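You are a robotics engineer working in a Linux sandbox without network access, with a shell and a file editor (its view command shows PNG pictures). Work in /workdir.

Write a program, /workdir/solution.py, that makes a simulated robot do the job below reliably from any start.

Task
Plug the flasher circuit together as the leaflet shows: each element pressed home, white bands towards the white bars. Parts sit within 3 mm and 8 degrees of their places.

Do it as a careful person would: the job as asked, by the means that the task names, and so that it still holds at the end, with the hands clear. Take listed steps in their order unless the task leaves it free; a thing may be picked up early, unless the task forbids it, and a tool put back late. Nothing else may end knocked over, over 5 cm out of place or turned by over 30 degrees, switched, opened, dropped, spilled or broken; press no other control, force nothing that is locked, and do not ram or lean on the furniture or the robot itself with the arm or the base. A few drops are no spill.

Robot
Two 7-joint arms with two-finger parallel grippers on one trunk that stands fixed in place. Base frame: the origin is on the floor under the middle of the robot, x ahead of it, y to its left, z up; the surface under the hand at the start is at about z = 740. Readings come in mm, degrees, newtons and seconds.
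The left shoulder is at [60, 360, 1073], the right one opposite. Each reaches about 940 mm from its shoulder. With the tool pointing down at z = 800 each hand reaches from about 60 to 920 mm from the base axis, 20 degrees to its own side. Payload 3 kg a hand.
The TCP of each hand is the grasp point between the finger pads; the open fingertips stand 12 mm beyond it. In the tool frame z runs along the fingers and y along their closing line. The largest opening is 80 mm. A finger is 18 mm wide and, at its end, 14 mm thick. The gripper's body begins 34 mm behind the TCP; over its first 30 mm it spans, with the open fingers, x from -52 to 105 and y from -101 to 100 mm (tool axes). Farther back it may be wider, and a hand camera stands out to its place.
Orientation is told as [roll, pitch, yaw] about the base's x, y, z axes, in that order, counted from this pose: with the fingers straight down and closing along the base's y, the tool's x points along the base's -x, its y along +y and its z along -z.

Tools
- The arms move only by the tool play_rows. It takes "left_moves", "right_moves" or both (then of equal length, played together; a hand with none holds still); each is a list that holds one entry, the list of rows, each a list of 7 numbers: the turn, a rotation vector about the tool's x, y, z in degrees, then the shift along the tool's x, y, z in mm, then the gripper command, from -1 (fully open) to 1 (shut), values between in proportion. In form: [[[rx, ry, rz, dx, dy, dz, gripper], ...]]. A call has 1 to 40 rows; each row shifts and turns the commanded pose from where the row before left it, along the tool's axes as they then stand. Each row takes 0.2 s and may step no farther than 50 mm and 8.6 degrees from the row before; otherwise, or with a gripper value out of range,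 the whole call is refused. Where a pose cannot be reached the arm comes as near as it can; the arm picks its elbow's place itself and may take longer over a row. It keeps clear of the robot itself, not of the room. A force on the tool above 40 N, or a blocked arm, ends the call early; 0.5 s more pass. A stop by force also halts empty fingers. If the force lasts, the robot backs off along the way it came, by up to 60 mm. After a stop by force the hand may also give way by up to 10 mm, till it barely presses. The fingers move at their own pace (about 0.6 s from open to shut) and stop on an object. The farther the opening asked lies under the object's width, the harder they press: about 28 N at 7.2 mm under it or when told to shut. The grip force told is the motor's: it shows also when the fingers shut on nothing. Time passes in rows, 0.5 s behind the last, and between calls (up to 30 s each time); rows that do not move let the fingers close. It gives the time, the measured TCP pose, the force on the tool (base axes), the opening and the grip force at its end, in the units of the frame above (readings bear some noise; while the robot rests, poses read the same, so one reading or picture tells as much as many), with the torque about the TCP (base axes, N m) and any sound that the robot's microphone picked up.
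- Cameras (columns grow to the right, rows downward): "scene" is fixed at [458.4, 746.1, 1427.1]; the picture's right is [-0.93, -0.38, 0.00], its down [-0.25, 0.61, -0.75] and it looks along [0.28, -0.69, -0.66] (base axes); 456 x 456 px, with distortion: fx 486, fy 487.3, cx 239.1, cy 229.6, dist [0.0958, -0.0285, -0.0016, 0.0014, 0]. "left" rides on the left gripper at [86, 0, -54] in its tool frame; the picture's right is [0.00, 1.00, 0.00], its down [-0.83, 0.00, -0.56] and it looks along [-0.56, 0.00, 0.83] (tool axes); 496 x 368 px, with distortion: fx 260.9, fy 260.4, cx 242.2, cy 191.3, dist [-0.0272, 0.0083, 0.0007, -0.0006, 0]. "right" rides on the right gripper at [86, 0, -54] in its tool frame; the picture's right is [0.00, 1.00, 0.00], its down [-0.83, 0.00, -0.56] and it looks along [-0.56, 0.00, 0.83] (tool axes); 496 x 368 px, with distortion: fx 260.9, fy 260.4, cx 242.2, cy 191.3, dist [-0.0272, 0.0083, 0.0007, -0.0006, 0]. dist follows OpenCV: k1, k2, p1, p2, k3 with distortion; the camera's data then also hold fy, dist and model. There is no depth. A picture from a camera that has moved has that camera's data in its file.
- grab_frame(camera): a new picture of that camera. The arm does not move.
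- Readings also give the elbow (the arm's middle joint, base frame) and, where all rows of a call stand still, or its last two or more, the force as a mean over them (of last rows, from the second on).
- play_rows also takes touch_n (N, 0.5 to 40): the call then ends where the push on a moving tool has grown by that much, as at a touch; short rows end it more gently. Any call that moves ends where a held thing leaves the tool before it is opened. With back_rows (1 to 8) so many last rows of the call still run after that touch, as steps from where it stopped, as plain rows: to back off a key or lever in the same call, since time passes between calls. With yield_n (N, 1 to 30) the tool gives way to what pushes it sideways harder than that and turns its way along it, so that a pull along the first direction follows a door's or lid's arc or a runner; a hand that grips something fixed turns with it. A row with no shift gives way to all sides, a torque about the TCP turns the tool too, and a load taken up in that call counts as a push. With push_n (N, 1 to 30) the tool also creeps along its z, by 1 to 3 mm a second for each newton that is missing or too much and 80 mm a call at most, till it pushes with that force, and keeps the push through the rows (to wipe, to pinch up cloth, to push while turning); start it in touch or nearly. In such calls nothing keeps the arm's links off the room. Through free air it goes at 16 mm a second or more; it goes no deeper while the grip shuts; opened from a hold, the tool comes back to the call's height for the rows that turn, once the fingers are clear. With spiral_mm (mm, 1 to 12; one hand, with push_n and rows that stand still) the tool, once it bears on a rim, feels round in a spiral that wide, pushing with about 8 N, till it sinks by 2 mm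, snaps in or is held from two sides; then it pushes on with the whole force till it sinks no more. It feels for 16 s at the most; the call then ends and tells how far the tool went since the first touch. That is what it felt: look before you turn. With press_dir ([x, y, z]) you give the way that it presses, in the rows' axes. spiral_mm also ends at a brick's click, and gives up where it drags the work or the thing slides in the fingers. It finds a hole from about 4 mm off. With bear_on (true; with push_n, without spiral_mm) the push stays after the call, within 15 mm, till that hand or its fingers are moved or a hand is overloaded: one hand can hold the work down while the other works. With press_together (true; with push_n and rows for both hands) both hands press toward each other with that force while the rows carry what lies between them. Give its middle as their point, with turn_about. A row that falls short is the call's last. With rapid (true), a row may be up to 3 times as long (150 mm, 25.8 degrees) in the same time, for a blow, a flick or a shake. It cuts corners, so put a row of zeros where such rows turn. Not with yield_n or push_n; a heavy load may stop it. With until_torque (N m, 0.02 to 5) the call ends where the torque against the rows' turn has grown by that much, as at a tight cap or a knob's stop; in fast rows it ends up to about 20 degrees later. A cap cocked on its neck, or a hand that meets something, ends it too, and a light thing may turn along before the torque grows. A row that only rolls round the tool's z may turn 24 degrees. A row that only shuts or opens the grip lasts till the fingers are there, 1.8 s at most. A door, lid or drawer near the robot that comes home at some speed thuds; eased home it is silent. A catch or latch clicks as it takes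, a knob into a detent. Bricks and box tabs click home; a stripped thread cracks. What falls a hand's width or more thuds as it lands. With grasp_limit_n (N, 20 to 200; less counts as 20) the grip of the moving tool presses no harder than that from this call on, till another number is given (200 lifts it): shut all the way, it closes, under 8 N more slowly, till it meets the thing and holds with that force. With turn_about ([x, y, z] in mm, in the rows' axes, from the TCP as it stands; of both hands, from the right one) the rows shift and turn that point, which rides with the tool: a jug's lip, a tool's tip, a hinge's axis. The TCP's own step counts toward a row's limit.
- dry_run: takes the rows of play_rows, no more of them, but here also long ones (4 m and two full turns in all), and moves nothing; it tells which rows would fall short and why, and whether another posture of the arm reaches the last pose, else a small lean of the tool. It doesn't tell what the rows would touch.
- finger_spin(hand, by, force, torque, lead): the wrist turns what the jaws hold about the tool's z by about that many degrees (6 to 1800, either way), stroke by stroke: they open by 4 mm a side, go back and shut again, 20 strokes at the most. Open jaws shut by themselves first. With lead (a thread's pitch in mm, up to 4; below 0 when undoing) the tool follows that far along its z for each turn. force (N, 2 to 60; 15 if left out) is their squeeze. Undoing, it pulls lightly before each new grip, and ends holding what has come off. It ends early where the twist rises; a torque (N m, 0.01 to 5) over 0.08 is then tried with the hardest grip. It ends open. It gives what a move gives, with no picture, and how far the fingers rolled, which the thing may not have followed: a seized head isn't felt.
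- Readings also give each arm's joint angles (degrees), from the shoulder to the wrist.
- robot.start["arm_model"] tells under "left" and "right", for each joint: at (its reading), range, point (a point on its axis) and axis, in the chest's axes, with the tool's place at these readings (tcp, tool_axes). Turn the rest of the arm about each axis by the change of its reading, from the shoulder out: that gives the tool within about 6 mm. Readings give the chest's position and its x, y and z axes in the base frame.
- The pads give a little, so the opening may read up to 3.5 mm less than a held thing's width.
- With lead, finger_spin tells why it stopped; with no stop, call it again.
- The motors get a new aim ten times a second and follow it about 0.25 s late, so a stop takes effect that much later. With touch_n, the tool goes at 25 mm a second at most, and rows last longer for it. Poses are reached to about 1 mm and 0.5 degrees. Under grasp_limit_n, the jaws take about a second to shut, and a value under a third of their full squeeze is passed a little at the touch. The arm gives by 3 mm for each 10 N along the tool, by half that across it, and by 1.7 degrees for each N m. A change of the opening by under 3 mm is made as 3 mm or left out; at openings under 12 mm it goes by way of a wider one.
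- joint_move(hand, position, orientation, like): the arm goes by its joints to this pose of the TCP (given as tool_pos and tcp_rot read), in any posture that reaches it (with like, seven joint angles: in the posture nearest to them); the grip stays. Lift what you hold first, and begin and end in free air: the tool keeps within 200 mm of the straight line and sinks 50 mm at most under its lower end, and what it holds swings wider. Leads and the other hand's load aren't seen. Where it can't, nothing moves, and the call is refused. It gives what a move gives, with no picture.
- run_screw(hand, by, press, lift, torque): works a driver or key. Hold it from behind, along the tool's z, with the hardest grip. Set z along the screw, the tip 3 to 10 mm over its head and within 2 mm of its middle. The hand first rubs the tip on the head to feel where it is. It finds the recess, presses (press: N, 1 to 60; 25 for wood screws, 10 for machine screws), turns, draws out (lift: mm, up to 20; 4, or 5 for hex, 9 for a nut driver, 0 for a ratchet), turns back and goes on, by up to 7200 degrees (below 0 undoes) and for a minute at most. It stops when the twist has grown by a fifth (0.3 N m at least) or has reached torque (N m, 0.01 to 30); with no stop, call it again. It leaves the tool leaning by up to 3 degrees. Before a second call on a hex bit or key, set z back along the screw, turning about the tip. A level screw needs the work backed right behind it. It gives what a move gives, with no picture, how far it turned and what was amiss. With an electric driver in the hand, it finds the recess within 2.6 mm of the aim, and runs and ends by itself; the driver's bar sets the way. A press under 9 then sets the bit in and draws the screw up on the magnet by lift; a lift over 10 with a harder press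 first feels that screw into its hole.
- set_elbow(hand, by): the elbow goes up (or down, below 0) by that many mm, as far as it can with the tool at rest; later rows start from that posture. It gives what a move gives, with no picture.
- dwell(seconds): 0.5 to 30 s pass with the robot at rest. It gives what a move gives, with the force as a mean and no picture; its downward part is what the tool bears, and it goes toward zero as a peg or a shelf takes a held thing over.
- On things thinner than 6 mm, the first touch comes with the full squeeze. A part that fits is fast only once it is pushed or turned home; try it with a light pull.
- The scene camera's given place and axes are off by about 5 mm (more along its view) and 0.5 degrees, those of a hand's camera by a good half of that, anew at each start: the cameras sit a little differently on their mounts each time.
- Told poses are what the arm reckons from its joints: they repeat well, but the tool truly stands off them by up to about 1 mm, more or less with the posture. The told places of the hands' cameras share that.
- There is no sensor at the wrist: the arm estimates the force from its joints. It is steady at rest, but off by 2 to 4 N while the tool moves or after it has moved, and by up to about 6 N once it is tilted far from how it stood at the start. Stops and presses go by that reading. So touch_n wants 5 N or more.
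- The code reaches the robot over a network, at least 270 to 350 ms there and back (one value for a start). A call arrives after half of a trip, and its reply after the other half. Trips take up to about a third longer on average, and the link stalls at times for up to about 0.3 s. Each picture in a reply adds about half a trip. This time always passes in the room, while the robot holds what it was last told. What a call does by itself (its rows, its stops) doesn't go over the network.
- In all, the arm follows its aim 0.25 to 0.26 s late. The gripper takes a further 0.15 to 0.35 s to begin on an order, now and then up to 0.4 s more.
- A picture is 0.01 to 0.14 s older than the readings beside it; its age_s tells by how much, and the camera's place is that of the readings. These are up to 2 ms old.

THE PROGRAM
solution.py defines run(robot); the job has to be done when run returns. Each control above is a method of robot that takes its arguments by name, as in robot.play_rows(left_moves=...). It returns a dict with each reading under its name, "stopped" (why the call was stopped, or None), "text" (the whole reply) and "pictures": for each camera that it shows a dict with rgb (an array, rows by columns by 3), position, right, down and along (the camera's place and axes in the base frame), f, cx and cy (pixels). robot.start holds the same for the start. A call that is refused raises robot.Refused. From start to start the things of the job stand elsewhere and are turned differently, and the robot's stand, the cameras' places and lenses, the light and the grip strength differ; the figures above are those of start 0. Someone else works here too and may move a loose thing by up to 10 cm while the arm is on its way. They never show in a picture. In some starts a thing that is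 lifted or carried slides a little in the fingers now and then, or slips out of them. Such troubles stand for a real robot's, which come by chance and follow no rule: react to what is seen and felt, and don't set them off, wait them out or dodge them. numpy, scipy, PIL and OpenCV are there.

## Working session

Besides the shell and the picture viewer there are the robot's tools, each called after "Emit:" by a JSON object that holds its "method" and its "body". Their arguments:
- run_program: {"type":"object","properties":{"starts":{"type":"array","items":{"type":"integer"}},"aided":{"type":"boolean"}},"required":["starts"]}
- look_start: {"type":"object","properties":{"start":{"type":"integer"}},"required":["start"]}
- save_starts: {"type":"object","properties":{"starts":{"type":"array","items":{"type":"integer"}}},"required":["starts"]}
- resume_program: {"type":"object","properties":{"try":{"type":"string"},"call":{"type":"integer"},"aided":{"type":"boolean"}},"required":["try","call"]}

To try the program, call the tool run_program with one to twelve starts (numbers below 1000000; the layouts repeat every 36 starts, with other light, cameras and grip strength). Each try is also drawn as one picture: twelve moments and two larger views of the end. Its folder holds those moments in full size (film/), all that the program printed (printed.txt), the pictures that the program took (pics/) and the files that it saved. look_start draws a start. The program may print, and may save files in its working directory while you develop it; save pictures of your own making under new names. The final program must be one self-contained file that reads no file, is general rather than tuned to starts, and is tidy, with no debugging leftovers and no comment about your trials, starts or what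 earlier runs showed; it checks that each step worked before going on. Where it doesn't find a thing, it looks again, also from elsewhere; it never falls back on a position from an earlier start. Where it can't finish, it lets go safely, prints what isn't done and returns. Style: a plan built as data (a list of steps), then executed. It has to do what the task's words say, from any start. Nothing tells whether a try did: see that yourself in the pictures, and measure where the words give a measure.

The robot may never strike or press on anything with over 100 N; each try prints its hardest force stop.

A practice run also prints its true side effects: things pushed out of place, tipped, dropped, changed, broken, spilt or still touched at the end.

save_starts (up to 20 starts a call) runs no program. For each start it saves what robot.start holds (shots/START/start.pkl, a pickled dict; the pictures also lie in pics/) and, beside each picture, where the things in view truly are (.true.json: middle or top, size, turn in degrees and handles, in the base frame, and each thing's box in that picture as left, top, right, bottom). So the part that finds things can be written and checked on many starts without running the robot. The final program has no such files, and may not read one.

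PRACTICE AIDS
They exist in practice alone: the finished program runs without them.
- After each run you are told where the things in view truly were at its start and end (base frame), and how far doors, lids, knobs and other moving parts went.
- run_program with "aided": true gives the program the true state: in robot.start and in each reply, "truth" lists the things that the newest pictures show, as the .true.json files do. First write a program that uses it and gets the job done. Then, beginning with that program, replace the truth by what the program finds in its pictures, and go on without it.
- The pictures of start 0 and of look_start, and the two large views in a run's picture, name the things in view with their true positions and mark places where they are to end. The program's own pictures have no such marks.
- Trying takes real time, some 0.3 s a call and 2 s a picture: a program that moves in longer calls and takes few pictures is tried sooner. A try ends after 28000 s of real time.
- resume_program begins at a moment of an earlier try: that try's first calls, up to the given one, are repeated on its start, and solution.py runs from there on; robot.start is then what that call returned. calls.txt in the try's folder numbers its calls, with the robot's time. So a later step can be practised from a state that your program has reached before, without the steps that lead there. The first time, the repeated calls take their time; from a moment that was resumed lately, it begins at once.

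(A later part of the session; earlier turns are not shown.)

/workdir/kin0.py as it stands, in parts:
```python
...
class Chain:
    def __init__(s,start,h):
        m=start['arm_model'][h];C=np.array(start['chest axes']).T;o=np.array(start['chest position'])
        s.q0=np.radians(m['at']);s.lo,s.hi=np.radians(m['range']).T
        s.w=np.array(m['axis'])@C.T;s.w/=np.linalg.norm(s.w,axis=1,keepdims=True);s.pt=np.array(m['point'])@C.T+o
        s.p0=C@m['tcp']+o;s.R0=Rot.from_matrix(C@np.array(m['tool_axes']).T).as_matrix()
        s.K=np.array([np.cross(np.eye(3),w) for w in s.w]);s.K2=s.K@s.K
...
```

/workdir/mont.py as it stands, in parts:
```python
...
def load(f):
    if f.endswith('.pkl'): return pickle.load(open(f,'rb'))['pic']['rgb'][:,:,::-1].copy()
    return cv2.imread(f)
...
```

Emit:
{"method": "run_program", "body": {"starts": [0,2,3]}}

```text
start 0: the program ran to its end; ended at 37 s after 17 calls; force stops 0; side effects: none; picture: runs/009_start0/film.png
truly, at the start (base frame, mm): supply block middle [854.0, 390.0, 760.0], turned -45.0 degrees; fuse element middle [837.0, -61.0, 755.0], turned -11.0 degrees; key element middle [533.0, 59.0, 752.0], turned 9.0 degrees; diode element middle [738.0, -227.0, 755.0], turned -3.0 degrees; small resistor element middle [578.0, 382.0, 755.0], turned -71.0 degrees; small resistor element middle [744.0, -125.0, 765.0], turned -90.0 degrees; large resistor element middle [834.0, 177.0, 755.0], turned 30.0 degrees; large resistor element middle [647.0, -246.0, 755.0], turned -32.0 degrees; green lamp element middle [676.0, 275.0, 768.0], turned -90.0 degrees; capacitor element middle [729.0, 385.0, 755.0], turned 73.0 degrees; capacitor element middle [818.0, -125.0, 767.0], turned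 0.0 degrees; transistor element middle [790.0, -169.0, 755.0], turned 148.0 degrees; transistor element middle [837.0, 232.0, 755.0], turned -110.0 degrees; link plug middle [858.0, 112.0, 752.0], turned -49.0 degrees; link plug middle [595.0, -93.0, 752.0], turned 173.0 degrees; orange club t-shirt middle [700.0, -420.0, 779.0], its own corners (two of the hem, then the upper outer ends) [[724.0, -461.0, 745.0], [687.0, -422.0, 745.0], [727.0, -310.0, 745.0], [732.0, -389.0, 745.0]], the middle of its top edge [719.0, -398.0, 811.0], 16% lying open
truly, at the end (base frame, mm): supply block middle [854.0, 390.0, 760.0], turned -45.0 degrees; fuse element middle [837.0, -61.0, 755.0], turned -11.0 degrees; key element middle [533.0, 59.0, 752.0], turned 9.0 degrees; diode element middle [738.0, -227.0, 755.0], turned -3.0 degrees; small resistor element middle [578.0, 382.0, 755.0], turned -71.0 degrees; small resistor element middle [744.0, -125.0, 765.0], turned -90.0 degrees; large resistor element middle [834.0, 177.0, 755.0], turned 30.0 degrees; large resistor element middle [647.0, -246.0, 755.0], turned -32.0 degrees; red lamp element middle [499.0, -176.0, 749.0], turned 92.0 degrees; green lamp element middle [676.0, 275.0, 768.0], turned -90.0 degrees; capacitor element middle [729.0, 385.0, 755.0], turned 73.0 degrees; capacitor element middle [818.0, -125.0, 767.0], turned 0.0 degrees; transistor element middle [790.0, -169.0, 755.0], turned 148.0 degrees; transistor element middle [837.0, 232.0, 755.0], turned -110.0 degrees; link plug middle [858.0, 112.0, 752.0], turned -49.0 degrees; link plug middle [595.0, -93.0, 752.0], turned 173.0 degrees
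9, 10.0, 120.2, -3.9, 44.2, -156.3]
jm r [700.2, -150.1, 899.6] [0.2, 0.1, 0.1] F [0.2, 0.1, 1.2] T [-0.02, 0.09, 0.11] gap 80.0 0.1 t 21.7 None [] wall 26.4
    [25.6, 33.2, -8.6, 97.6, 6.4, 49.7, 14.1]
go r [800.0, -150.0, 899.4] [0.2, 0.2, 0.2] F [1.7, 0.0, 0.9] T [0.04, 0.16, 0.06] gap 80.0 0.2 t 23.3 None [] wall 28.6
    [20.5, 52.6, -7.7, 63.6, 7.0, 64.4, 12.6]
go r [846.9, -185.5, 900.2] [0.2, 0.1, 0.2] F [1.5, 0.0, 2.1] T [0.02, 0.21, 0.17] gap 80.0 0.0 t 25.1 None [('right hand out of reach, approached as far as the arm can', 'row 3 (row 3: the arm is stretched; short by 27.0 mm and 0.0 degrees)')] wall 30.5
    [14.6, 71.3, -7.1, 29.5, 7.0, 79.5, 10.8]
0
right_joint angles: [14.6, 71.3, -7.1, 29.5, 7.0, 79.5, 10.8]
right_elbow: [378.0, -288.1, 1097.0]
right hand out of reach, approached as far as the arm can: row 3 (row 3: the arm is stretched; short by 27.0 mm and 0.0 degrees)
right joints allow a turn about the tool's z of: [110.0, -220.0]
chest position: [0.1, 0.0, 1073.0]
chest axes: [[1.0, 0.0, 0.0], [0.0, 1.0, -0.0001], [0.0, 0.0001, 1.0]]
go r [748.5, -184.8, 899.1] [0.2, 0.1, 0.2] F [-0.5, -0.1, 1.7] T [0.0, -0.08, 0.11] gap 80.0 0.0 t 27.8 None [] wall 33.1
    [18.1, 39.3, -4.9, 86.8, 4.1, 54.1, 11.8]
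t: [0.2, 0.1, 0.2]
right_wrist_force: [-0.5, -0.1, 1.7]
right_ft_torque: [0.0, -0.08, 0.11]
right_finger_gap: 80.0
right_grasp_force: 0.0
right_joint angles: [18.1, 39.3, -4.9, 86.8, 4.1, 54.1, 11.8]
right_elbow: [312.7, -284.9, 1264.9]
right joints allow a turn about the tool's z of: [120.0, -240.0]
chest position: [0.1, 0.0, 1073.0]
chest axes: [[1.0, 0.0, 0.0], [0.0, 1.0, 0.0], [0.0, 0.0, 1.0]]
right hand would fall short: row 6, 7, 8 (row 6: the arm is stretched; short by 12.0 mm and 0.0 degrees; no clear posture reaches the last pose from here)
go r [598.8, -199.1, 930.1] [-0.2, 0.5, 100.3] F [1.0, -0.7, 3.1] T [0.21, 0.21, 0.05] gap 80.0 0.0 t 29.9 None [] wall 36.3
    [4.3, 13.4, 12.6, 124.0, -5.1, 42.9, -80.1]
go r [599.3, -199.1, 930.3] [0.0, -0.3, -50.3] F [1.1, -0.7, 1.3] T [-0.01, 0.09, 0.1] gap 80.0 0.0 t 33.0 None [] wall 39.2
    [20.1, 13.2, -3.5, 123.9, 0.7, 42.8, 66.5]
jm l [600.3, 100.0, 930.0] [-0.2, -0.2, -90.0] F [-2.8, -1.1, 0.1] T [0.17, -0.28, -0.12] gap 80.0 0.0 t 35.6 None [] wall 42.5
    [-24.2, 30.0, 53.6, 114.2, -30.8, 51.3, -44.2]
jm l [600.1, 99.3, 900.3] [-0.2, -0.2, -89.9] F [-1.9, -1.7, 0.0] T [0.25, -0.18, -0.08] gap 80.0 0.0 t 36.8 None [] wall 43.8
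    [-20.8, 32.2, 49.3, 114.6, -32.5, 48.1, -43.0]

start 2: the program ran to its end; ended at 36 s after 17 calls; force stops 0; side effects: none; picture: runs/009_start2/film.png
truly, at the start (base frame, mm): supply block middle [669.0, 272.0, 763.0], turned -179.0 degrees; fuse element middle [608.0, -233.0, 766.0], turned 141.0 degrees; key element middle [511.0, 189.0, 755.0], turned -111.0 degrees; diode element middle [791.0, -293.0, 765.0], turned 35.0 degrees; small resistor element middle [498.0, 285.0, 755.0], turned -177.0 degrees; small resistor element middle [686.0, -191.0, 755.0], turned 53.0 degrees; large resistor element middle [694.0, 175.0, 765.0], turned -90.0 degrees; large resistor element middle [763.0, -354.0, 755.0], turned -82.0 degrees; red lamp element middle [457.0, -87.0, 749.0], turned -162.0 degrees; green lamp element middle [595.0, 170.0, 768.0], turned 50.0 degrees; capacitor element middle [728.0, 290.0, 755.0], turned 173.0 degrees; capacitor element middle [768.0, -225.0, 767.0], turned 0.0 degrees; transistor element middle [617.0, -343.0, 755.0], turned -76.0 degrees; transistor element middle [793.0, 1.0, 755.0], turned -27.0 degrees; link plug middle [696.0, 224.0, 752.0], turned 0.0 degrees; link plug middle [359.0, -293.0, 746.0], turned 90.0 degrees
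truly, at the end (base frame, mm): supply block middle [669.0, 272.0, 763.0], turned -179.0 degrees; fuse element middle [608.0, -233.0, 766.0], turned 141.0 degrees; key element middle [511.0, 189.0, 755.0], turned -111.0 degrees; diode element middle [791.0, -293.0, 765.0], turned 35.0 degrees; small resistor element middle [498.0, 285.0, 755.0], turned -177.0 degrees; small resistor element middle [686.0, -191.0, 755.0], turned 53.0 degrees; large resistor element middle [694.0, 175.0, 765.0], turned -90.0 degrees; large resistor element middle [763.0, -354.0, 755.0], turned -82.0 degrees; red lamp element middle [457.0, -87.0, 749.0], turned -162.0 degrees; green lamp element middle [595.0, 170.0, 768.0], turned 50.0 degrees; capacitor element middle [728.0, 290.0, 755.0], turned 173.0 degrees; capacitor element middle [768.0, -225.0, 767.0], turned 0.0 degrees; transistor element middle [617.0, -343.0, 755.0], turned -76.0 degrees; transistor element middle [793.0, 1.0, 755.0], turned -27.0 degrees; link plug middle [696.0, 224.0, 752.0], turned 0.0 degrees; link plug middle [359.0, -293.0, 746.0], turned 90.0 degrees
.9, 10.4, 120.1, -3.9, 44.2, -156.3]
jm r [700.1, -149.8, 900.5] [-0.1, 0.1, -0.1] F [-1.0, 0.8, 1.6] T [0.07, -0.08, 0.05] gap 80.0 0.0 t 21.1 None [] wall 25.3
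    [25.8, 33.1, -8.7, 97.7, 6.1, 49.8, 14.6]
go r [799.7, -150.1, 899.1] [-0.1, 0.2, 0.0] F [0.6, 0.0, 0.3] T [0.07, 0.09, 0.02] gap 80.0 0.2 t 22.7 None [] wall 27.6
    [20.7, 52.5, -7.8, 63.8, 6.8, 64.3, 13.0]
go r [847.3, -184.8, 899.6] [0.0, 0.0, 0.0] F [0.1, -1.1, 2.7] T [0.29, 0.09, -0.02] gap 80.0 0.1 t 24.4 None [('right hand out of reach, approached as far as the arm can', 'row 3 (row 3: the arm is stretched; short by 27.0 mm and 0.0 degrees)')] wall 29.7
    [14.5, 72.1, -6.8, 28.1, 6.6, 80.0, 11.3]
e: 0.1
right_joint angles: [14.5, 72.1, -6.8, 28.1, 6.6, 80.0, 11.3]
right_elbow: [377.9, -288.0, 1091.9]
right hand out of reach, approached as far as the arm can: row 3 (row 3: the arm is stretched; short by 27.0 mm and 0.0 degrees)
right joints allow a turn about the tool's z of: [110.0, -220.0]
chest position: [-0.0, -0.0, 1073.1]
chest axes: [[1.0, 0.0, 0.0], [0.0, 1.0, 0.0], [0.0, 0.0, 1.0]]
go r [746.9, -185.1, 899.7] [0.0, -0.1, -0.1] F [1.7, 0.4, 1.6] T [0.0, 0.13, -0.06] gap 80.0 0.1 t 26.4 None [] wall 31.9
    [18.2, 38.9, -4.8, 87.5, 3.7, 53.7, 12.3]
-0.1, -0.1]
right_wrist_force: [1.7, 0.4, 1.6]
right_ft_torque: [0.0, 0.13, -0.06]
right_finger_gap: 80.0
right_grasp_force: 0.1
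right_joint angles: [18.2, 38.9, -4.8, 87.5, 3.7, 53.7, 12.3]
right_elbow: [311.0, -285.0, 1267.0]
right joints allow a turn about the tool's z of: [120.0, -240.0]
chest position: [-0.1, -0.0, 1073.1]
chest axes: [[1.0, -0.0001, 0.0], [0.0001, 1.0, 0.0], [0.0, 0.0, 1.0]]
right hand would fall short: row 6, 7, 8 (row 6: the arm is stretched; short by 13.0 mm and 0.0 degrees; no clear posture reaches the last pose from here)
go r [601.4, -199.3, 930.1] [0.3, 0.2, 100.0] F [1.1, -0.8, 0.2] T [0.17, 0.1, -0.03] gap 80.0 0.1 t 29.4 None [] wall 35.7
    [4.0, 14.0, 12.8, 123.1, -4.7, 43.7, -80.2]
go r [600.8, -200.5, 930.3] [-0.1, 0.0, -49.9] F [2.2, -0.4, 1.1] T [0.22, 0.25, -0.05] gap 80.0 0.1 t 32.4 None [] wall 38.3
    [19.9, 13.4, -3.5, 123.5, 1.1, 43.1, 65.6]
jm l [599.9, 99.9, 930.1] [-0.2, 0.1, -90.1] F [0.3, -0.5, -0.7] T [0.2, -0.12, 0.12] gap 80.0 0.1 t 34.9 None [] wall 41.4
    [-23.9, 29.9, 53.4, 114.1, -30.7, 51.4, -44.2]
jm l [600.7, 99.9, 899.5] [-0.3, 0.0, -89.9] F [0.6, -0.1, -0.3] T [0.0, -0.09, 0.17] gap 80.0 0.0 t 36.0 None [] wall 42.8
    [-20.5, 32.1, 49.1, 114.5, -32.5, 48.3, -43.1]

start 3: the program ran to its end; ended at 35 s after 17 calls; force stops 0; side effects: none; picture: runs/009_start3/film.png
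truly, at the start (base frame, mm): supply block middle [804.0, 355.0, 762.0], turned -23.0 degrees; fuse element middle [626.0, -175.0, 766.0], turned 90.0 degrees; key element middle [511.0, 159.0, 755.0], turned 29.0 degrees; diode element middle [615.0, -294.0, 755.0], turned 155.0 degrees; small resistor element middle [454.0, 113.0, 749.0], turned -75.0 degrees; small resistor element middle [694.0, -175.0, 765.0], turned -90.0 degrees; large resistor element middle [792.0, 141.0, 755.0], turned 169.0 degrees; large resistor element middle [603.0, -217.0, 755.0], turned 173.0 degrees; red lamp element middle [488.0, -294.0, 753.0], turned -180.0 degrees; green lamp element middle [626.0, 225.0, 768.0], turned -90.0 degrees; capacitor element middle [690.0, 262.0, 755.0], turned 77.0 degrees; capacitor element middle [773.0, -139.0, 755.0], turned -179.0 degrees; transistor element middle [711.0, -277.0, 755.0], turned -78.0 degrees; transistor element middle [758.0, 196.0, 755.0], turned -179.0 degrees; link plug middle [788.0, 267.0, 752.0], turned 174.0 degrees; link plug middle [519.0, -150.0, 752.0], turned -168.0 degrees
truly, at the end (base frame, mm): supply block middle [804.0, 355.0, 762.0], turned -23.0 degrees; fuse element middle [626.0, -175.0, 766.0], turned 90.0 degrees; key element middle [511.0, 159.0, 755.0], turned 29.0 degrees; diode element middle [615.0, -294.0, 755.0], turned 155.0 degrees; small resistor element middle [454.0, 113.0, 749.0], turned -75.0 degrees; small resistor element middle [694.0, -175.0, 765.0], turned -90.0 degrees; large resistor element middle [792.0, 141.0, 755.0], turned 169.0 degrees; large resistor element middle [603.0, -217.0, 755.0], turned 173.0 degrees; red lamp element middle [488.0, -294.0, 753.0], turned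 -180.0 degrees; green lamp element middle [626.0, 225.0, 768.0], turned -90.0 degrees; capacitor element middle [690.0, 262.0, 755.0], turned 77.0 degrees; capacitor element middle [773.0, -139.0, 755.0], turned -179.0 degrees; transistor element middle [711.0, -277.0, 755.0], turned -78.0 degrees; transistor element middle [758.0, 196.0, 755.0], turned -179.0 degrees; link plug middle [788.0, 267.0, 752.0], turned 174.0 degrees; link plug middle [519.0, -150.0, 752.0], turned -168.0 degrees
, 120.2, -3.8, 44.2, -156.3]
jm r [700.3, -149.9, 900.5] [0.1, 0.0, -0.1] F [-0.6, 0.0, 1.6] T [0.02, -0.1, 0.07] gap 80.1 0.0 t 21.2 None [] wall 24.4
    [25.9, 33.1, -8.8, 97.7, 6.4, 49.7, 14.4]
go r [799.9, -150.3, 899.5] [0.0, 0.2, -0.1] F [-2.2, 1.0, 2.3] T [-0.1, -0.25, 0.08] gap 80.1 0.1 t 22.8 None [] wall 26.7
    [20.7, 52.5, -7.9, 63.8, 7.1, 64.3, 12.8]
go r [847.1, -184.9, 899.4] [0.1, 0.0, -0.1] F [-0.8, 1.0, 0.7] T [-0.11, -0.19, 0.04] gap 80.1 0.1 t 24.5 None [('right hand out of reach, approached as far as the arm can', 'row 3 (row 3: the arm is stretched; short by 27.0 mm and 0.0 degrees)')] wall 28.7
    [14.6, 71.9, -7.2, 28.5, 7.1, 79.8, 11.2]

right_joint angles: [14.6, 71.9, -7.2, 28.5, 7.1, 79.8, 11.2]
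right_elbow: [378.2, -288.0, 1093.0]
right hand out of reach, approached as far as the arm can: row 3 (row 3: the arm is stretched; short by 27.0 mm and 0.0 degrees)
right joints allow a turn about the tool's z of: [110.0, -220.0]
chest position: [0.1, -0.1, 1073.1]
chest axes: [[1.0, 0.0, 0.0], [0.0, 1.0, -0.0001], [0.0, 0.0001, 1.0]]
go r [746.9, -185.2, 899.8] [0.1, -0.2, -0.1] F [1.2, 0.8, 3.4] T [0.01, 0.16, 0.08] gap 80.1 0.2 t 26.3 None [] wall 30.7
    [18.0, 38.8, -4.6, 87.7, 3.6, 53.4, 12.3]
 -0.2, -0.1]
right_wrist_force: [1.2, 0.8, 3.4]
right_ft_torque: [0.01, 0.16, 0.08]
right_finger_gap: 80.1
right_grasp_force: 0.2
right_joint angles: [18.0, 38.8, -4.6, 87.7, 3.6, 53.4, 12.3]
right_elbow: [311.0, -285.0, 1268.0]
right joints allow a turn about the tool's z of: [120.0, -240.0]
chest position: [0.2, -0.1, 1073.1]
chest axes: [[1.0, 0.0, -0.0001], [0.0, 1.0, 0.0], [0.0001, 0.0, 1.0]]
right hand would fall short: row 6, 7, 8 (row 6: the arm is stretched; short by 13.0 mm and 0.0 degrees; no clear posture reaches the last pose from here)
go r [599.5, -200.6, 930.1] [0.1, 0.3, 100.5] F [-0.6, 2.1, 2.7] T [-0.25, -0.07, 0.09] gap 80.1 0.1 t 28.5 None [] wall 34.1
    [3.6, 13.6, 13.1, 123.7, -4.8, 43.3, -80.6]
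go r [600.0, -200.3, 930.5] [-0.1, 0.0, -50.4] F [-0.2, 1.1, 2.2] T [-0.13, 0.08, 0.14] gap 80.1 0.0 t 30.8 None [] wall 36.5
    [19.6, 13.3, -3.2, 123.6, 1.1, 43.2, 66.1]
jm l [600.2, 100.0, 929.5] [-0.1, 0.0, -90.0] F [-1.1, 0.8, -0.3] T [-0.06, -0.1, 0.1] gap 80.1 0.1 t 33.2 None [] wall 39.2
    [-24.1, 30.0, 53.5, 114.2, -30.9, 51.3, -44.0]
jm l [600.3, 99.6, 900.0] [-0.1, -0.1, -89.9] F [-2.1, -0.7, -0.3] T [0.07, -0.24, 0.04] gap 80.1 0.0 t 34.4 None [] wall 41.1
    [-21.7, 32.8, 50.5, 114.5, -33.7, 48.5, -42.2]
```

```bash
cd /workdir; ls -d runs/* | tail -3; stat -c '%y %n' runs/*/solution.py runs/*/film.png | tail -20 | sort | tail -7
```

```text
runs/009_start0
runs/009_start2
runs/009_start3
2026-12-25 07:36:21.082699039 +0000 runs/005_start0/solution.py
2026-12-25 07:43:32.974580911 +0000 runs/006_start0/solution.py
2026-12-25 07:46:51.175888994 +0000 runs/007_start0/solution.py
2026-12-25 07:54:36.384856803 +0000 runs/008_start0/solution.py
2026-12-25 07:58:45.956508130 +0000 runs/009_start3/solution.py
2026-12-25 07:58:46.025542195 +0000 runs/009_start0/solution.py
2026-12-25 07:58:53.008990109 +0000 runs/009_start2/solution.py
```

```bash
cd /workdir; head -18 runs/009_start0/printed.txt | cut -c1-170
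```

```text
jm r [479.9, -0.3, 929.7] [0.4, -56.9, 89.6] F [3.1, -1.1, 2.3] T [-0.03, -0.02, 0.04] gap 80.0 0.1 t 4.4 None [] wall 5.2
    [-33.8, 26.9, 69.1, 135.4, 80.3, 24.4, -136.4]
go r [480.3, -30.5, 950.0] [0.4, -56.9, 89.5] F [2.5, -0.5, 2.5] T [-0.19, 0.15, -0.04] gap 80.0 0.2 t 5.6 None [] wall 6.5
    [-43.9, 19.9, 74.8, 138.8, 78.7, 31.0, -133.4]
go r [479.4, -0.5, 929.8] [-0.5, -57.2, 90.4] F [3.4, -1.2, 3.6] T [-0.14, 0.0, 0.15] gap 80.0 0.1 t 6.6 None [] wall 8.6
    [-34.7, 27.7, 70.1, 135.6, 80.2, 23.6, -137.2]
jm r [479.9, 0.3, 929.8] [0.0, -57.0, 90.0] F [3.3, -1.8, 2.3] T [-0.21, -0.1, 0.0] gap 80.0 0.1 t 9.8 None [] wall 12.6
    [33.9, 10.7, -2.3, 135.1, 94.6, 46.2, -137.9]
go r [480.2, -29.4, 949.7] [0.0, -57.0, 90.1] F [4.1, -1.3, 2.6] T [-0.1, 0.08, 0.15] gap 80.0 0.2 t 10.9 None [] wall 13.7
    [31.9, 6.0, -3.9, 138.3, 90.3, 48.1, -135.8]
go r [479.4, -0.2, 930.3] [0.0, -57.0, 90.0] F [2.8, -2.3, 3.4] T [-0.12, -0.06, 0.17] gap 80.0 0.1 t 12.0 None [] wall 15.5
    [33.5, 10.5, -1.9, 135.2, 94.6, 46.1, -137.9]
go r [480.2, 0.6, 931.0] [0.0, -57.0, 90.1] F [2.8, -1.6, 2.4] T [-0.13, -0.09, 0.04] gap 80.0 0.0 t 13.1 None [] wall 16.6
    [33.5, 10.6, -1.9, 135.0, 94.5, 46.1, -137.7]
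jm r [600.1, -149.9, 930.1] [-0.1, 0.1, -179.9] F [0.9, 0.5, 1.4] T [-0.04, 0.23, -0.02] gap 80.0 0.1 t 16.6 None [] wall 20.5
    [11.5, 15.9, 10.0, 120.2, -3.9, 44.2, -156.3]
jm r [700.2, -150.1, 899.6] [0.2, 0.1, 0.1] F [0.2, 0.1, 1.2] T [-0.02, 0.09, 0.11] gap 80.0 0.1 t 21.7 None [] wall 26.4
    [25.6, 33.2, -8.6, 97.6, 6.4, 49.7, 14.1]
```

```bash
mkdir -p /workdir/src; cd /workdir; cat > src/10_base.py <<'E'
"""Plugs the flasher circuit together in the leaflet's order.

The hand cameras are calibrated on the board's sockets, every element is found by fitting its
shape to several pictures, and a small planner chooses how to bring it upright into the hand
that reaches its place: directly, from hand to hand, or by way of the free table.
Lengths are in mm; poses are 4 x 4 matrices in the base frame.
"""
from dataclasses import dataclass, field

import cv2
import numpy as np
from scipy.optimize import least_squares
from scipy.spatial.transform import Rotation

# ---------------------------------------------------------------- poses

X, Y, Z = np.eye(3)
DOWN = np.diag([-1.0, 1.0, -1.0])


class Trouble(Exception):
    """A step did not go as it should."""


def pose(rot=None, at=(0, 0, 0)):
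    out = np.eye(4)
    if rot is not None:
        out[:3, :3] = rot
    out[:3, 3] = at
    return out


def shift(*at):
    return pose(None, np.ravel(at))


def turn(axis, degrees):
    return pose(Rotation.from_rotvec(np.asarray(axis) * degrees, degrees=True).as_matrix())


def nudge(step):
    """The pose for a shift (mm) and a rotation vector (degrees)."""
    return pose(cv2.Rodrigues(np.radians(step[3:6]))[0], step[:3])


def difference(a, b):
    """The step, in a's axes, that leads from pose a to pose b."""
    d = inv(a) @ b
    return np.r_[d[:3, 3], Rotation.from_matrix(d[:3, :3]).as_rotvec(degrees=True)]


def inv(T):
    return np.linalg.inv(T)


def apply(T, points):
    return points @ T[..., :3, :3].swapaxes(-1, -2) + (T[..., None, :3, 3] if T.ndim > 2 else T[:3, 3])


def unit(v):
    return v / (np.linalg.norm(v, axis=-1, keepdims=True) + 1e-12)


def tool_pose(at, rpy):
    return pose(Rotation.from_euler("xyz", rpy, degrees=True).as_matrix() @ DOWN, at)


def norm(v):
    return np.linalg.norm(v, axis=-1)


# ---------------------------------------------------------------- the arms' kinematics

class Chain:
    """An arm's joints, from the model that the robot gives. Works on many postures at once."""

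    def __init__(self, start, side):
        model = start["arm_model"][side]
        chest = pose(np.array(start["chest axes"]).T, start["chest position"])
        self.zero = np.radians(model["at"])
        self.low, self.high = np.radians(model["range"]).T
        self.axes = unit(np.array(model["axis"]) @ chest[:3, :3].T)
        self.points = apply(chest, np.array(model["point"]))
        self.tool = chest @ pose(Rotation.from_matrix(np.array(model["tool_axes"]).T).as_matrix(), model["tcp"])
        self.cross = np.array([np.cross(np.eye(3), a) for a in self.axes])
        self.sense = np.sign(self.axes[0, 2])

    def forward(self, q):
        """Tool poses, joint axes and joint places."""
        rot, at, axes, points = np.tile(np.eye(3), (len(q), 1, 1)), np.zeros((len(q), 3)), [], []
        for j, K in enumerate(self.cross):
            angle = (q[:, j] - self.zero[j])[:, None, None]
            points.append(rot @ self.points[j] + at)
            axes.append(rot @ self.axes[j])
            rot = rot @ (np.eye(3) + np.sin(angle) * K + (1 - np.cos(angle)) * (K @ K))
            at = points[-1] - rot @ self.points[j]
        T = np.tile(np.eye(4), (len(q), 1, 1))
        T[:, :3, :3], T[:, :3, 3] = rot, at
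        return T @ self.tool, np.stack(axes, 1), np.stack(points, 1)

    def follow(self, q, goals, rounds=8, ease=0.0):
        """Goes from postures q to the goals by least joint motion; ease relaxes the elbow too."""
        low, high = self.low + np.radians([4, 4, 4, 27, 4, 6, 4]), self.high - np.radians([4, 4, 4, 16, 4, 4, 4])
        for k in range(rounds + 1):
            T, axes, points = self.forward(q)
            spin = Rotation.from_matrix(goals[:, :3, :3] @ T[:, :3, :3].swapaxes(1, 2)).as_rotvec()
            error = np.c_[(goals[:, :3, 3] - T[:, :3, 3]) / 300, spin]
            if k == rounds:
                return q, norm(error) < 0.002
            J = np.concatenate([np.cross(axes, T[:, None, :3, 3] - points) / 300, axes], 2)
            pull = np.zeros_like(q)
            if k < rounds - 6:
                edge = np.clip(low + 0.35 - q, 0, None) - np.clip(q - high + 0.35, 0, None)
                pull = ease * (2 * edge * [1, 1, 1, 0, 1, 1, 1] - q * [0, 0, 0.6, 0, 0.1, 0, 0])
            want = error - np.einsum("nji,nj->ni", J, pull)
            gain = np.linalg.solve(J.swapaxes(1, 2) @ J + 1e-4 * np.eye(6), want[..., None])
            step = (J @ gain)[..., 0] + pull
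            step /= np.maximum(1, abs(step).max(1, keepdims=True) / 0.35)
            q = np.clip(q + step, low, high)

    def solve(self, goals):
        """An easy posture for each goal, and its strain (inf where it is out of reach)."""
        goals = np.asarray(goals).reshape(-1, 4, 4)
        if not len(goals):
            return np.zeros((0, 7)), np.zeros(0)
        out = goals[:, :3, 3] - 150 * goals[:, :3, 2] - self.points[0]
        q = np.tile(np.radians([0.0, 25, 0, 110, 0, 55, 0]), (len(goals), 1))
        q[:, 0] = self.sense * np.arctan2(out[:, 1], out[:, 0])
        rest = self.forward(q)[0][:, :3, :3].swapaxes(1, 2) @ goals[:, :3, :3]
        q[:, 6] = np.arctan2(rest[:, 1, 0] - rest[:, 0, 1], rest[:, 0, 0] + rest[:, 1, 1])
        q[:, 6] *= np.sign(self.axes[6] @ self.tool[:3, 2])
        middle = (self.low[6] + self.high[6]) / 2
        q[:, 6] = (q[:, 6] - middle + np.pi) % (2 * np.pi) - np.pi + middle
        other = q.copy()
        other[:, 6] -= 2 * np.pi * np.sign(q[:, 6] - middle)
        q, reached = self.follow(np.clip(np.r_[q, other], self.low, self.high), np.r_[goals, goals], 30, 0.5)
        strain = np.where(reached, self.strain(q), np.inf).reshape(2, -1)
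        best = strain.argmin(0) * len(goals) + np.arange(len(goals))
        return q[best], strain.ravel()[best]

    def strain(self, q):
        room = np.degrees(np.minimum(q - self.low - np.radians([0, 0, 0, 24, 0, 0, 0]), self.high - q))
        return (np.clip(1 - room / 30, 0, None) ** 2).sum(1) + 0.1 * q[:, 2] ** 2


# ---------------------------------------------------------------- pictures

MOUNT = pose(np.array([[0, 1, 0], [-0.8276, 0, -0.5613], [-0.5613, 0, 0.8276]]).T, (86, 0, -54))


class View:
    """A picture with its camera's pose; tool and gap tell where the own fingers hide the scene."""

    def __init__(self, picture, camera=None, tool=None, gap=0.0):
        self.rgb = np.asarray(picture["rgb"])
        self.told = pose(np.array([picture[k] for k in ("right", "down", "along")]).T, picture["position"])
        self.camera = self.told if camera is None else camera
        self.tool, self.gap = tool, gap
        self.focal = np.array([picture["f"], picture.get("fy", picture["f"])], float)
        self.centre = np.array([picture["cx"], picture["cy"]], float)
        self.dist = np.array(picture.get("dist", np.zeros(5)), float)
        self.size = np.array(self.rgb.shape[1::-1])

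    def project(self, points, camera=None):
        camera = self.camera if camera is None else camera
        local = (points - camera[:3, 3]) @ camera[:3, :3]
        depth = np.maximum(local[..., 2], 1e-3)
        x, y = np.clip(local[..., 0] / depth, -2, 2), np.clip(local[..., 1] / depth, -2, 2)
        k1, k2, p1, p2, k3 = self.dist
        r2 = np.minimum(x * x + y * y, 2)
        radial = 1 + r2 * (k1 + r2 * (k2 + r2 * k3))
        u = x * radial + 2 * p1 * x * y + p2 * (r2 + 2 * x * x)
        v = y * radial + 2 * p2 * x * y + p1 * (r2 + 2 * y * y)
        return np.stack([u, v], -1) * self.focal + self.centre

    def rays(self, pixels):
        K = np.array([[self.focal[0], 0, self.centre[0]], [0, self.focal[1], self.centre[1]], [0, 0, 1]])
        flat = cv2.undistortPoints(np.asarray(pixels, float).reshape(-1, 1, 2), K, self.dist)[:, 0]
        return unit(np.c_[flat, np.ones(len(flat))] @ self.camera[:3, :3].T)

    def inside(self, pixels, border=2):
        return ((pixels >= border) & (pixels <= self.size - 1 - border)).all(-1)


def sample(image, pixels, mode=cv2.INTER_LINEAR):
    """The image's values at pixel places of any shape."""
    flat = pixels.reshape(-1, 2).astype(np.float32)
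    count = len(flat)
    flat = np.r_[flat, np.zeros((-count % 512, 2), np.float32)].reshape(-1, 512, 2)
    values = cv2.remap(image, flat, None, mode, borderMode=cv2.BORDER_REPLICATE)
    return values.reshape(-1, *image.shape[2:])[:count].reshape(pixels.shape[:-1] + image.shape[2:])
E
cat > collect.py <<'E'
import sys
sys.path.insert(0,'/workdir')
exec(open('/workdir/src/10_base.py').read())
import pickle,time
PL=[(45,80,0),(45,-78,0),(-25,48,1),(115,48,1),(22,48,1),(68,48,1),(10,-22,0),(80,-22,0),(-25,-54,1),(115,-54,1),(-25,2,1),(115,2,1),(-70,78,0),(-112,48,1),(-112,-14,1),(-70,-78,0)]
S=np.array([(v+s*9.5*a,-u-s*9.5*(1-a)) for u,v,a in PL for s in(-1,1)]+[(-54,25),(-54,-115)])
def coarse(views):
    acc=0
    xs,ys=np.meshgrid(np.arange(400,1000,2.),np.arange(-400,400,2.))
    for v in views:
        uv=v.project(np.stack([xs,ys,770+0*xs],-1))
        g=np.log(sample(cv2.GaussianBlur(v.rgb.min(2).astype(np.float32),(0,0),.7),uv)+10)
        s=np.clip(cv2.GaussianBlur(g,(0,0),1.5)-cv2.GaussianBlur(g,(0,0),3.5),-.1,.2)*v.inside(uv)
        a=sum(s[75+y:325+y,60+x:240+x] for x,y in (S/2).round().astype(int))/34
        acc=acc+cv2.dilate(a.astype(np.float32),np.ones((5,5)))
    acc=cv2.GaussianBlur(acc,(0,0),2)
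    y,x=np.unravel_index(acc.argmax(),acc.shape)
    return np.array([520+2*x,-250+2*y,770.]),acc.max()
def aim(target,dist,rpy):
    T=tool_pose((0,0,0),rpy);cam=T@MOUNT
    T[:3,3]=target-dist*cam[:3,2]-cam[:3,3];return T
def run(robot):
    st=robot.start;ch={h:Chain(st,h) for h in('left','right')};last=[st];out=[];t0=time.time()
    def go(h,T):
        q,s=ch[h].solve(T)
        if not np.isfinite(s[0]): print('unreach',h,T[:3,3].round());return False
        try: last[0]=robot.joint_move(hand=h,position=T[:3,3].tolist(),orientation=Rotation.from_matrix(T[:3,:3]@DOWN).as_euler('xyz',degrees=True).tolist(),like=np.degrees(q[0]).tolist())
        except robot.Refused as e: print('refused',h,T[:3,3].round(),e);return False
        if last[0]['stopped']: print(last[0]['stopped'])
        return True
    def snap(h,tag):
        r=robot.grab_frame(camera=h);d={k:v for k,v in last[0].items() if k not in('pictures','text')}
        d.update(pic=r['pictures'][h],cam=h,tag=tag,truth=r.get('truth'));out.append(d);return View(d['pic'])
    vs=[]
    for h,s in(('left',1),('right',-1)):
        go(h,tool_pose((540,200*s,1000),(0,0,-25*s)));vs.append(snap(h,'over'))
    c,sc=coarse(vs);print(c,sc)
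    go('right',tool_pose((430,-350,1000),(0,0,0)))
    for h,s in(('left',1),('right',-1)):
        for tg,d,rpy in[((-10,20*s),230,(0,10,-10*s)),((-30,40*s),210,(0,5,45*s)),((-30,20*s),200,(0,-20,0)),((-30,30*s),170,(0,8,-80*s)),((-20,20*s),210,(-30*s,5,0))]:
            if go(h,aim(c+[*tg,0],d,rpy)): snap(h,'cal')
        for tg,d,rpy in[((110,80*s),270,(0,0,-15*s)),((100,270*s),270,(0,5,0)),((50,270*s),260,(0,5,-70*s)),((-50,280*s),260,(0,22,0)),((-120,270*s),260,(0,10,60*s)),((-200,260*s),260,(0,25,0)),((-200,70*s),260,(0,25,0)),((-180,90*s),260,(0,10,-80*s))]:
            if go(h,aim(c+[*tg,-24],d,rpy)): snap(h,'survey')
        go(h,tool_pose((430,350*s,1000),(0,0,0)))
    snap('scene','scene')
    pickle.dump({'start':st,'snaps':out,'coarse':c},open('data.pkl','wb'));print(last[0]['time_s'],time.time()-t0)
E
cp collect.py solution.py; python3 - <<'E'
import sys;sys.path.insert(0,'/workdir')
from collect import *
st=pickle.load(open('/workdir/shots/0/start.pkl','rb'))
np.set_printoptions(suppress=True,linewidth=200)
for c in [(750,-25,770),(650,-75,770),(700,125,770)]:
  c=np.array(c)
  for h,s in(('left',1),('right',-1)):
    ch=Chain(st,h)
    Ts=[aim(c+[*tg,0],d,rpy) for tg,d,rpy in[((-10,20*s),230,(0,10,-10*s)),((-30,40*s),210,(0,5,45*s)),((-30,20*s),200,(0,-20,0)),((-30,30*s),170,(0,8,-80*s)),((-20,20*s),210,(-30*s,5,0))]]
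    Ts+=[aim(c+[*tg,-24],d,rpy) for tg,d,rpy in[((110,80*s),270,(0,0,-15*s)),((100,270*s),270,(0,5,0)),((50,270*s),260,(0,5,-70*s)),((-50,280*s),260,(0,22,0)),((-120,270*s),260,(0,10,60*s)),((-200,260*s),260,(0,25,0)),((-200,70*s),260,(0,25,0)),((-180,90*s),260,(0,10,-80*s))]]
    t=time.time();q,sn=ch.solve(Ts);print(h,sn.round(2),round(time.time()-t,3),[int(T[2,3]) for T in Ts])
print(np.degrees(q).round())
E
```

```text
left [0.09 0.   0.   0.   0.   0.11 0.   0.   0.   0.   0.   0.   0.  ] 0.025 [911, 892, 865, 857, 876, 915, 920, 911, 917, 915, 917, 917, 915]
right [0. 0. 0. 0. 0. 0. 0. 0. 0. 0. 0. 0. 0.] 0.026 [911, 892, 865, 857, 876, 915, 920, 911, 917, 915, 917, 917, 915]
left [0. 0. 0. 0. 0. 0. 0. 0. 0. 0. 0. 0. 0.] 0.026 [911, 892, 865, 857, 876, 915, 920, 911, 917, 915, 917, 917, 915]
right [0. 0. 0. 0. 0. 0. 0. 0. 0. 0. 0. 0. 0.] 0.025 [911, 892, 865, 857, 876, 915, 920, 911, 917, 915, 917, 917, 915]
left [0. 0. 0. 0. 0. 0. 0. 0. 0. 0. 0. 0. 0.] 0.026 [911, 892, 865, 857, 876, 915, 920, 911, 917, 915, 917, 917, 915]
right [0.38 0.   0.   0.02 0.   0.07 0.   0.   0.   0.   0.   0.   0.  ] 0.026 [911, 892, 865, 857, 876, 915, 920, 911, 917, 915, 917, 917, 915]
[[ 36.  63.   1.  41.   4.  85.  25.]
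 [ 36.  49.   1.  71.   5.  61.  79.]
 [ 45.  38.  -4.  99. -22.  30.  60.]
 [ 39.  60.  -2.  56.  -4.  71. -41.]
 [ 25.  40.   6.  93.  38.  42.   3.]
 [ 29.  58.  -0.  52.  -0.  71.  14.]
 [ 17.  43.   0.  76.   1.  66.  16.]
 [ 16.  37.  -1.  88.  -4.  58. -52.]
 [ 17.  36.   1.  87.   6.  78.  15.]
 [ 23.  15.   1. 124.  14.  43.  73.]
 [ 23.  17.   1. 117.  10.  69.  18.]
 [ 37.  33.   1.  93.  15.  75.  32.]
 [ 41.  21.  -1. 113.  -8.  54. -35.]]
```

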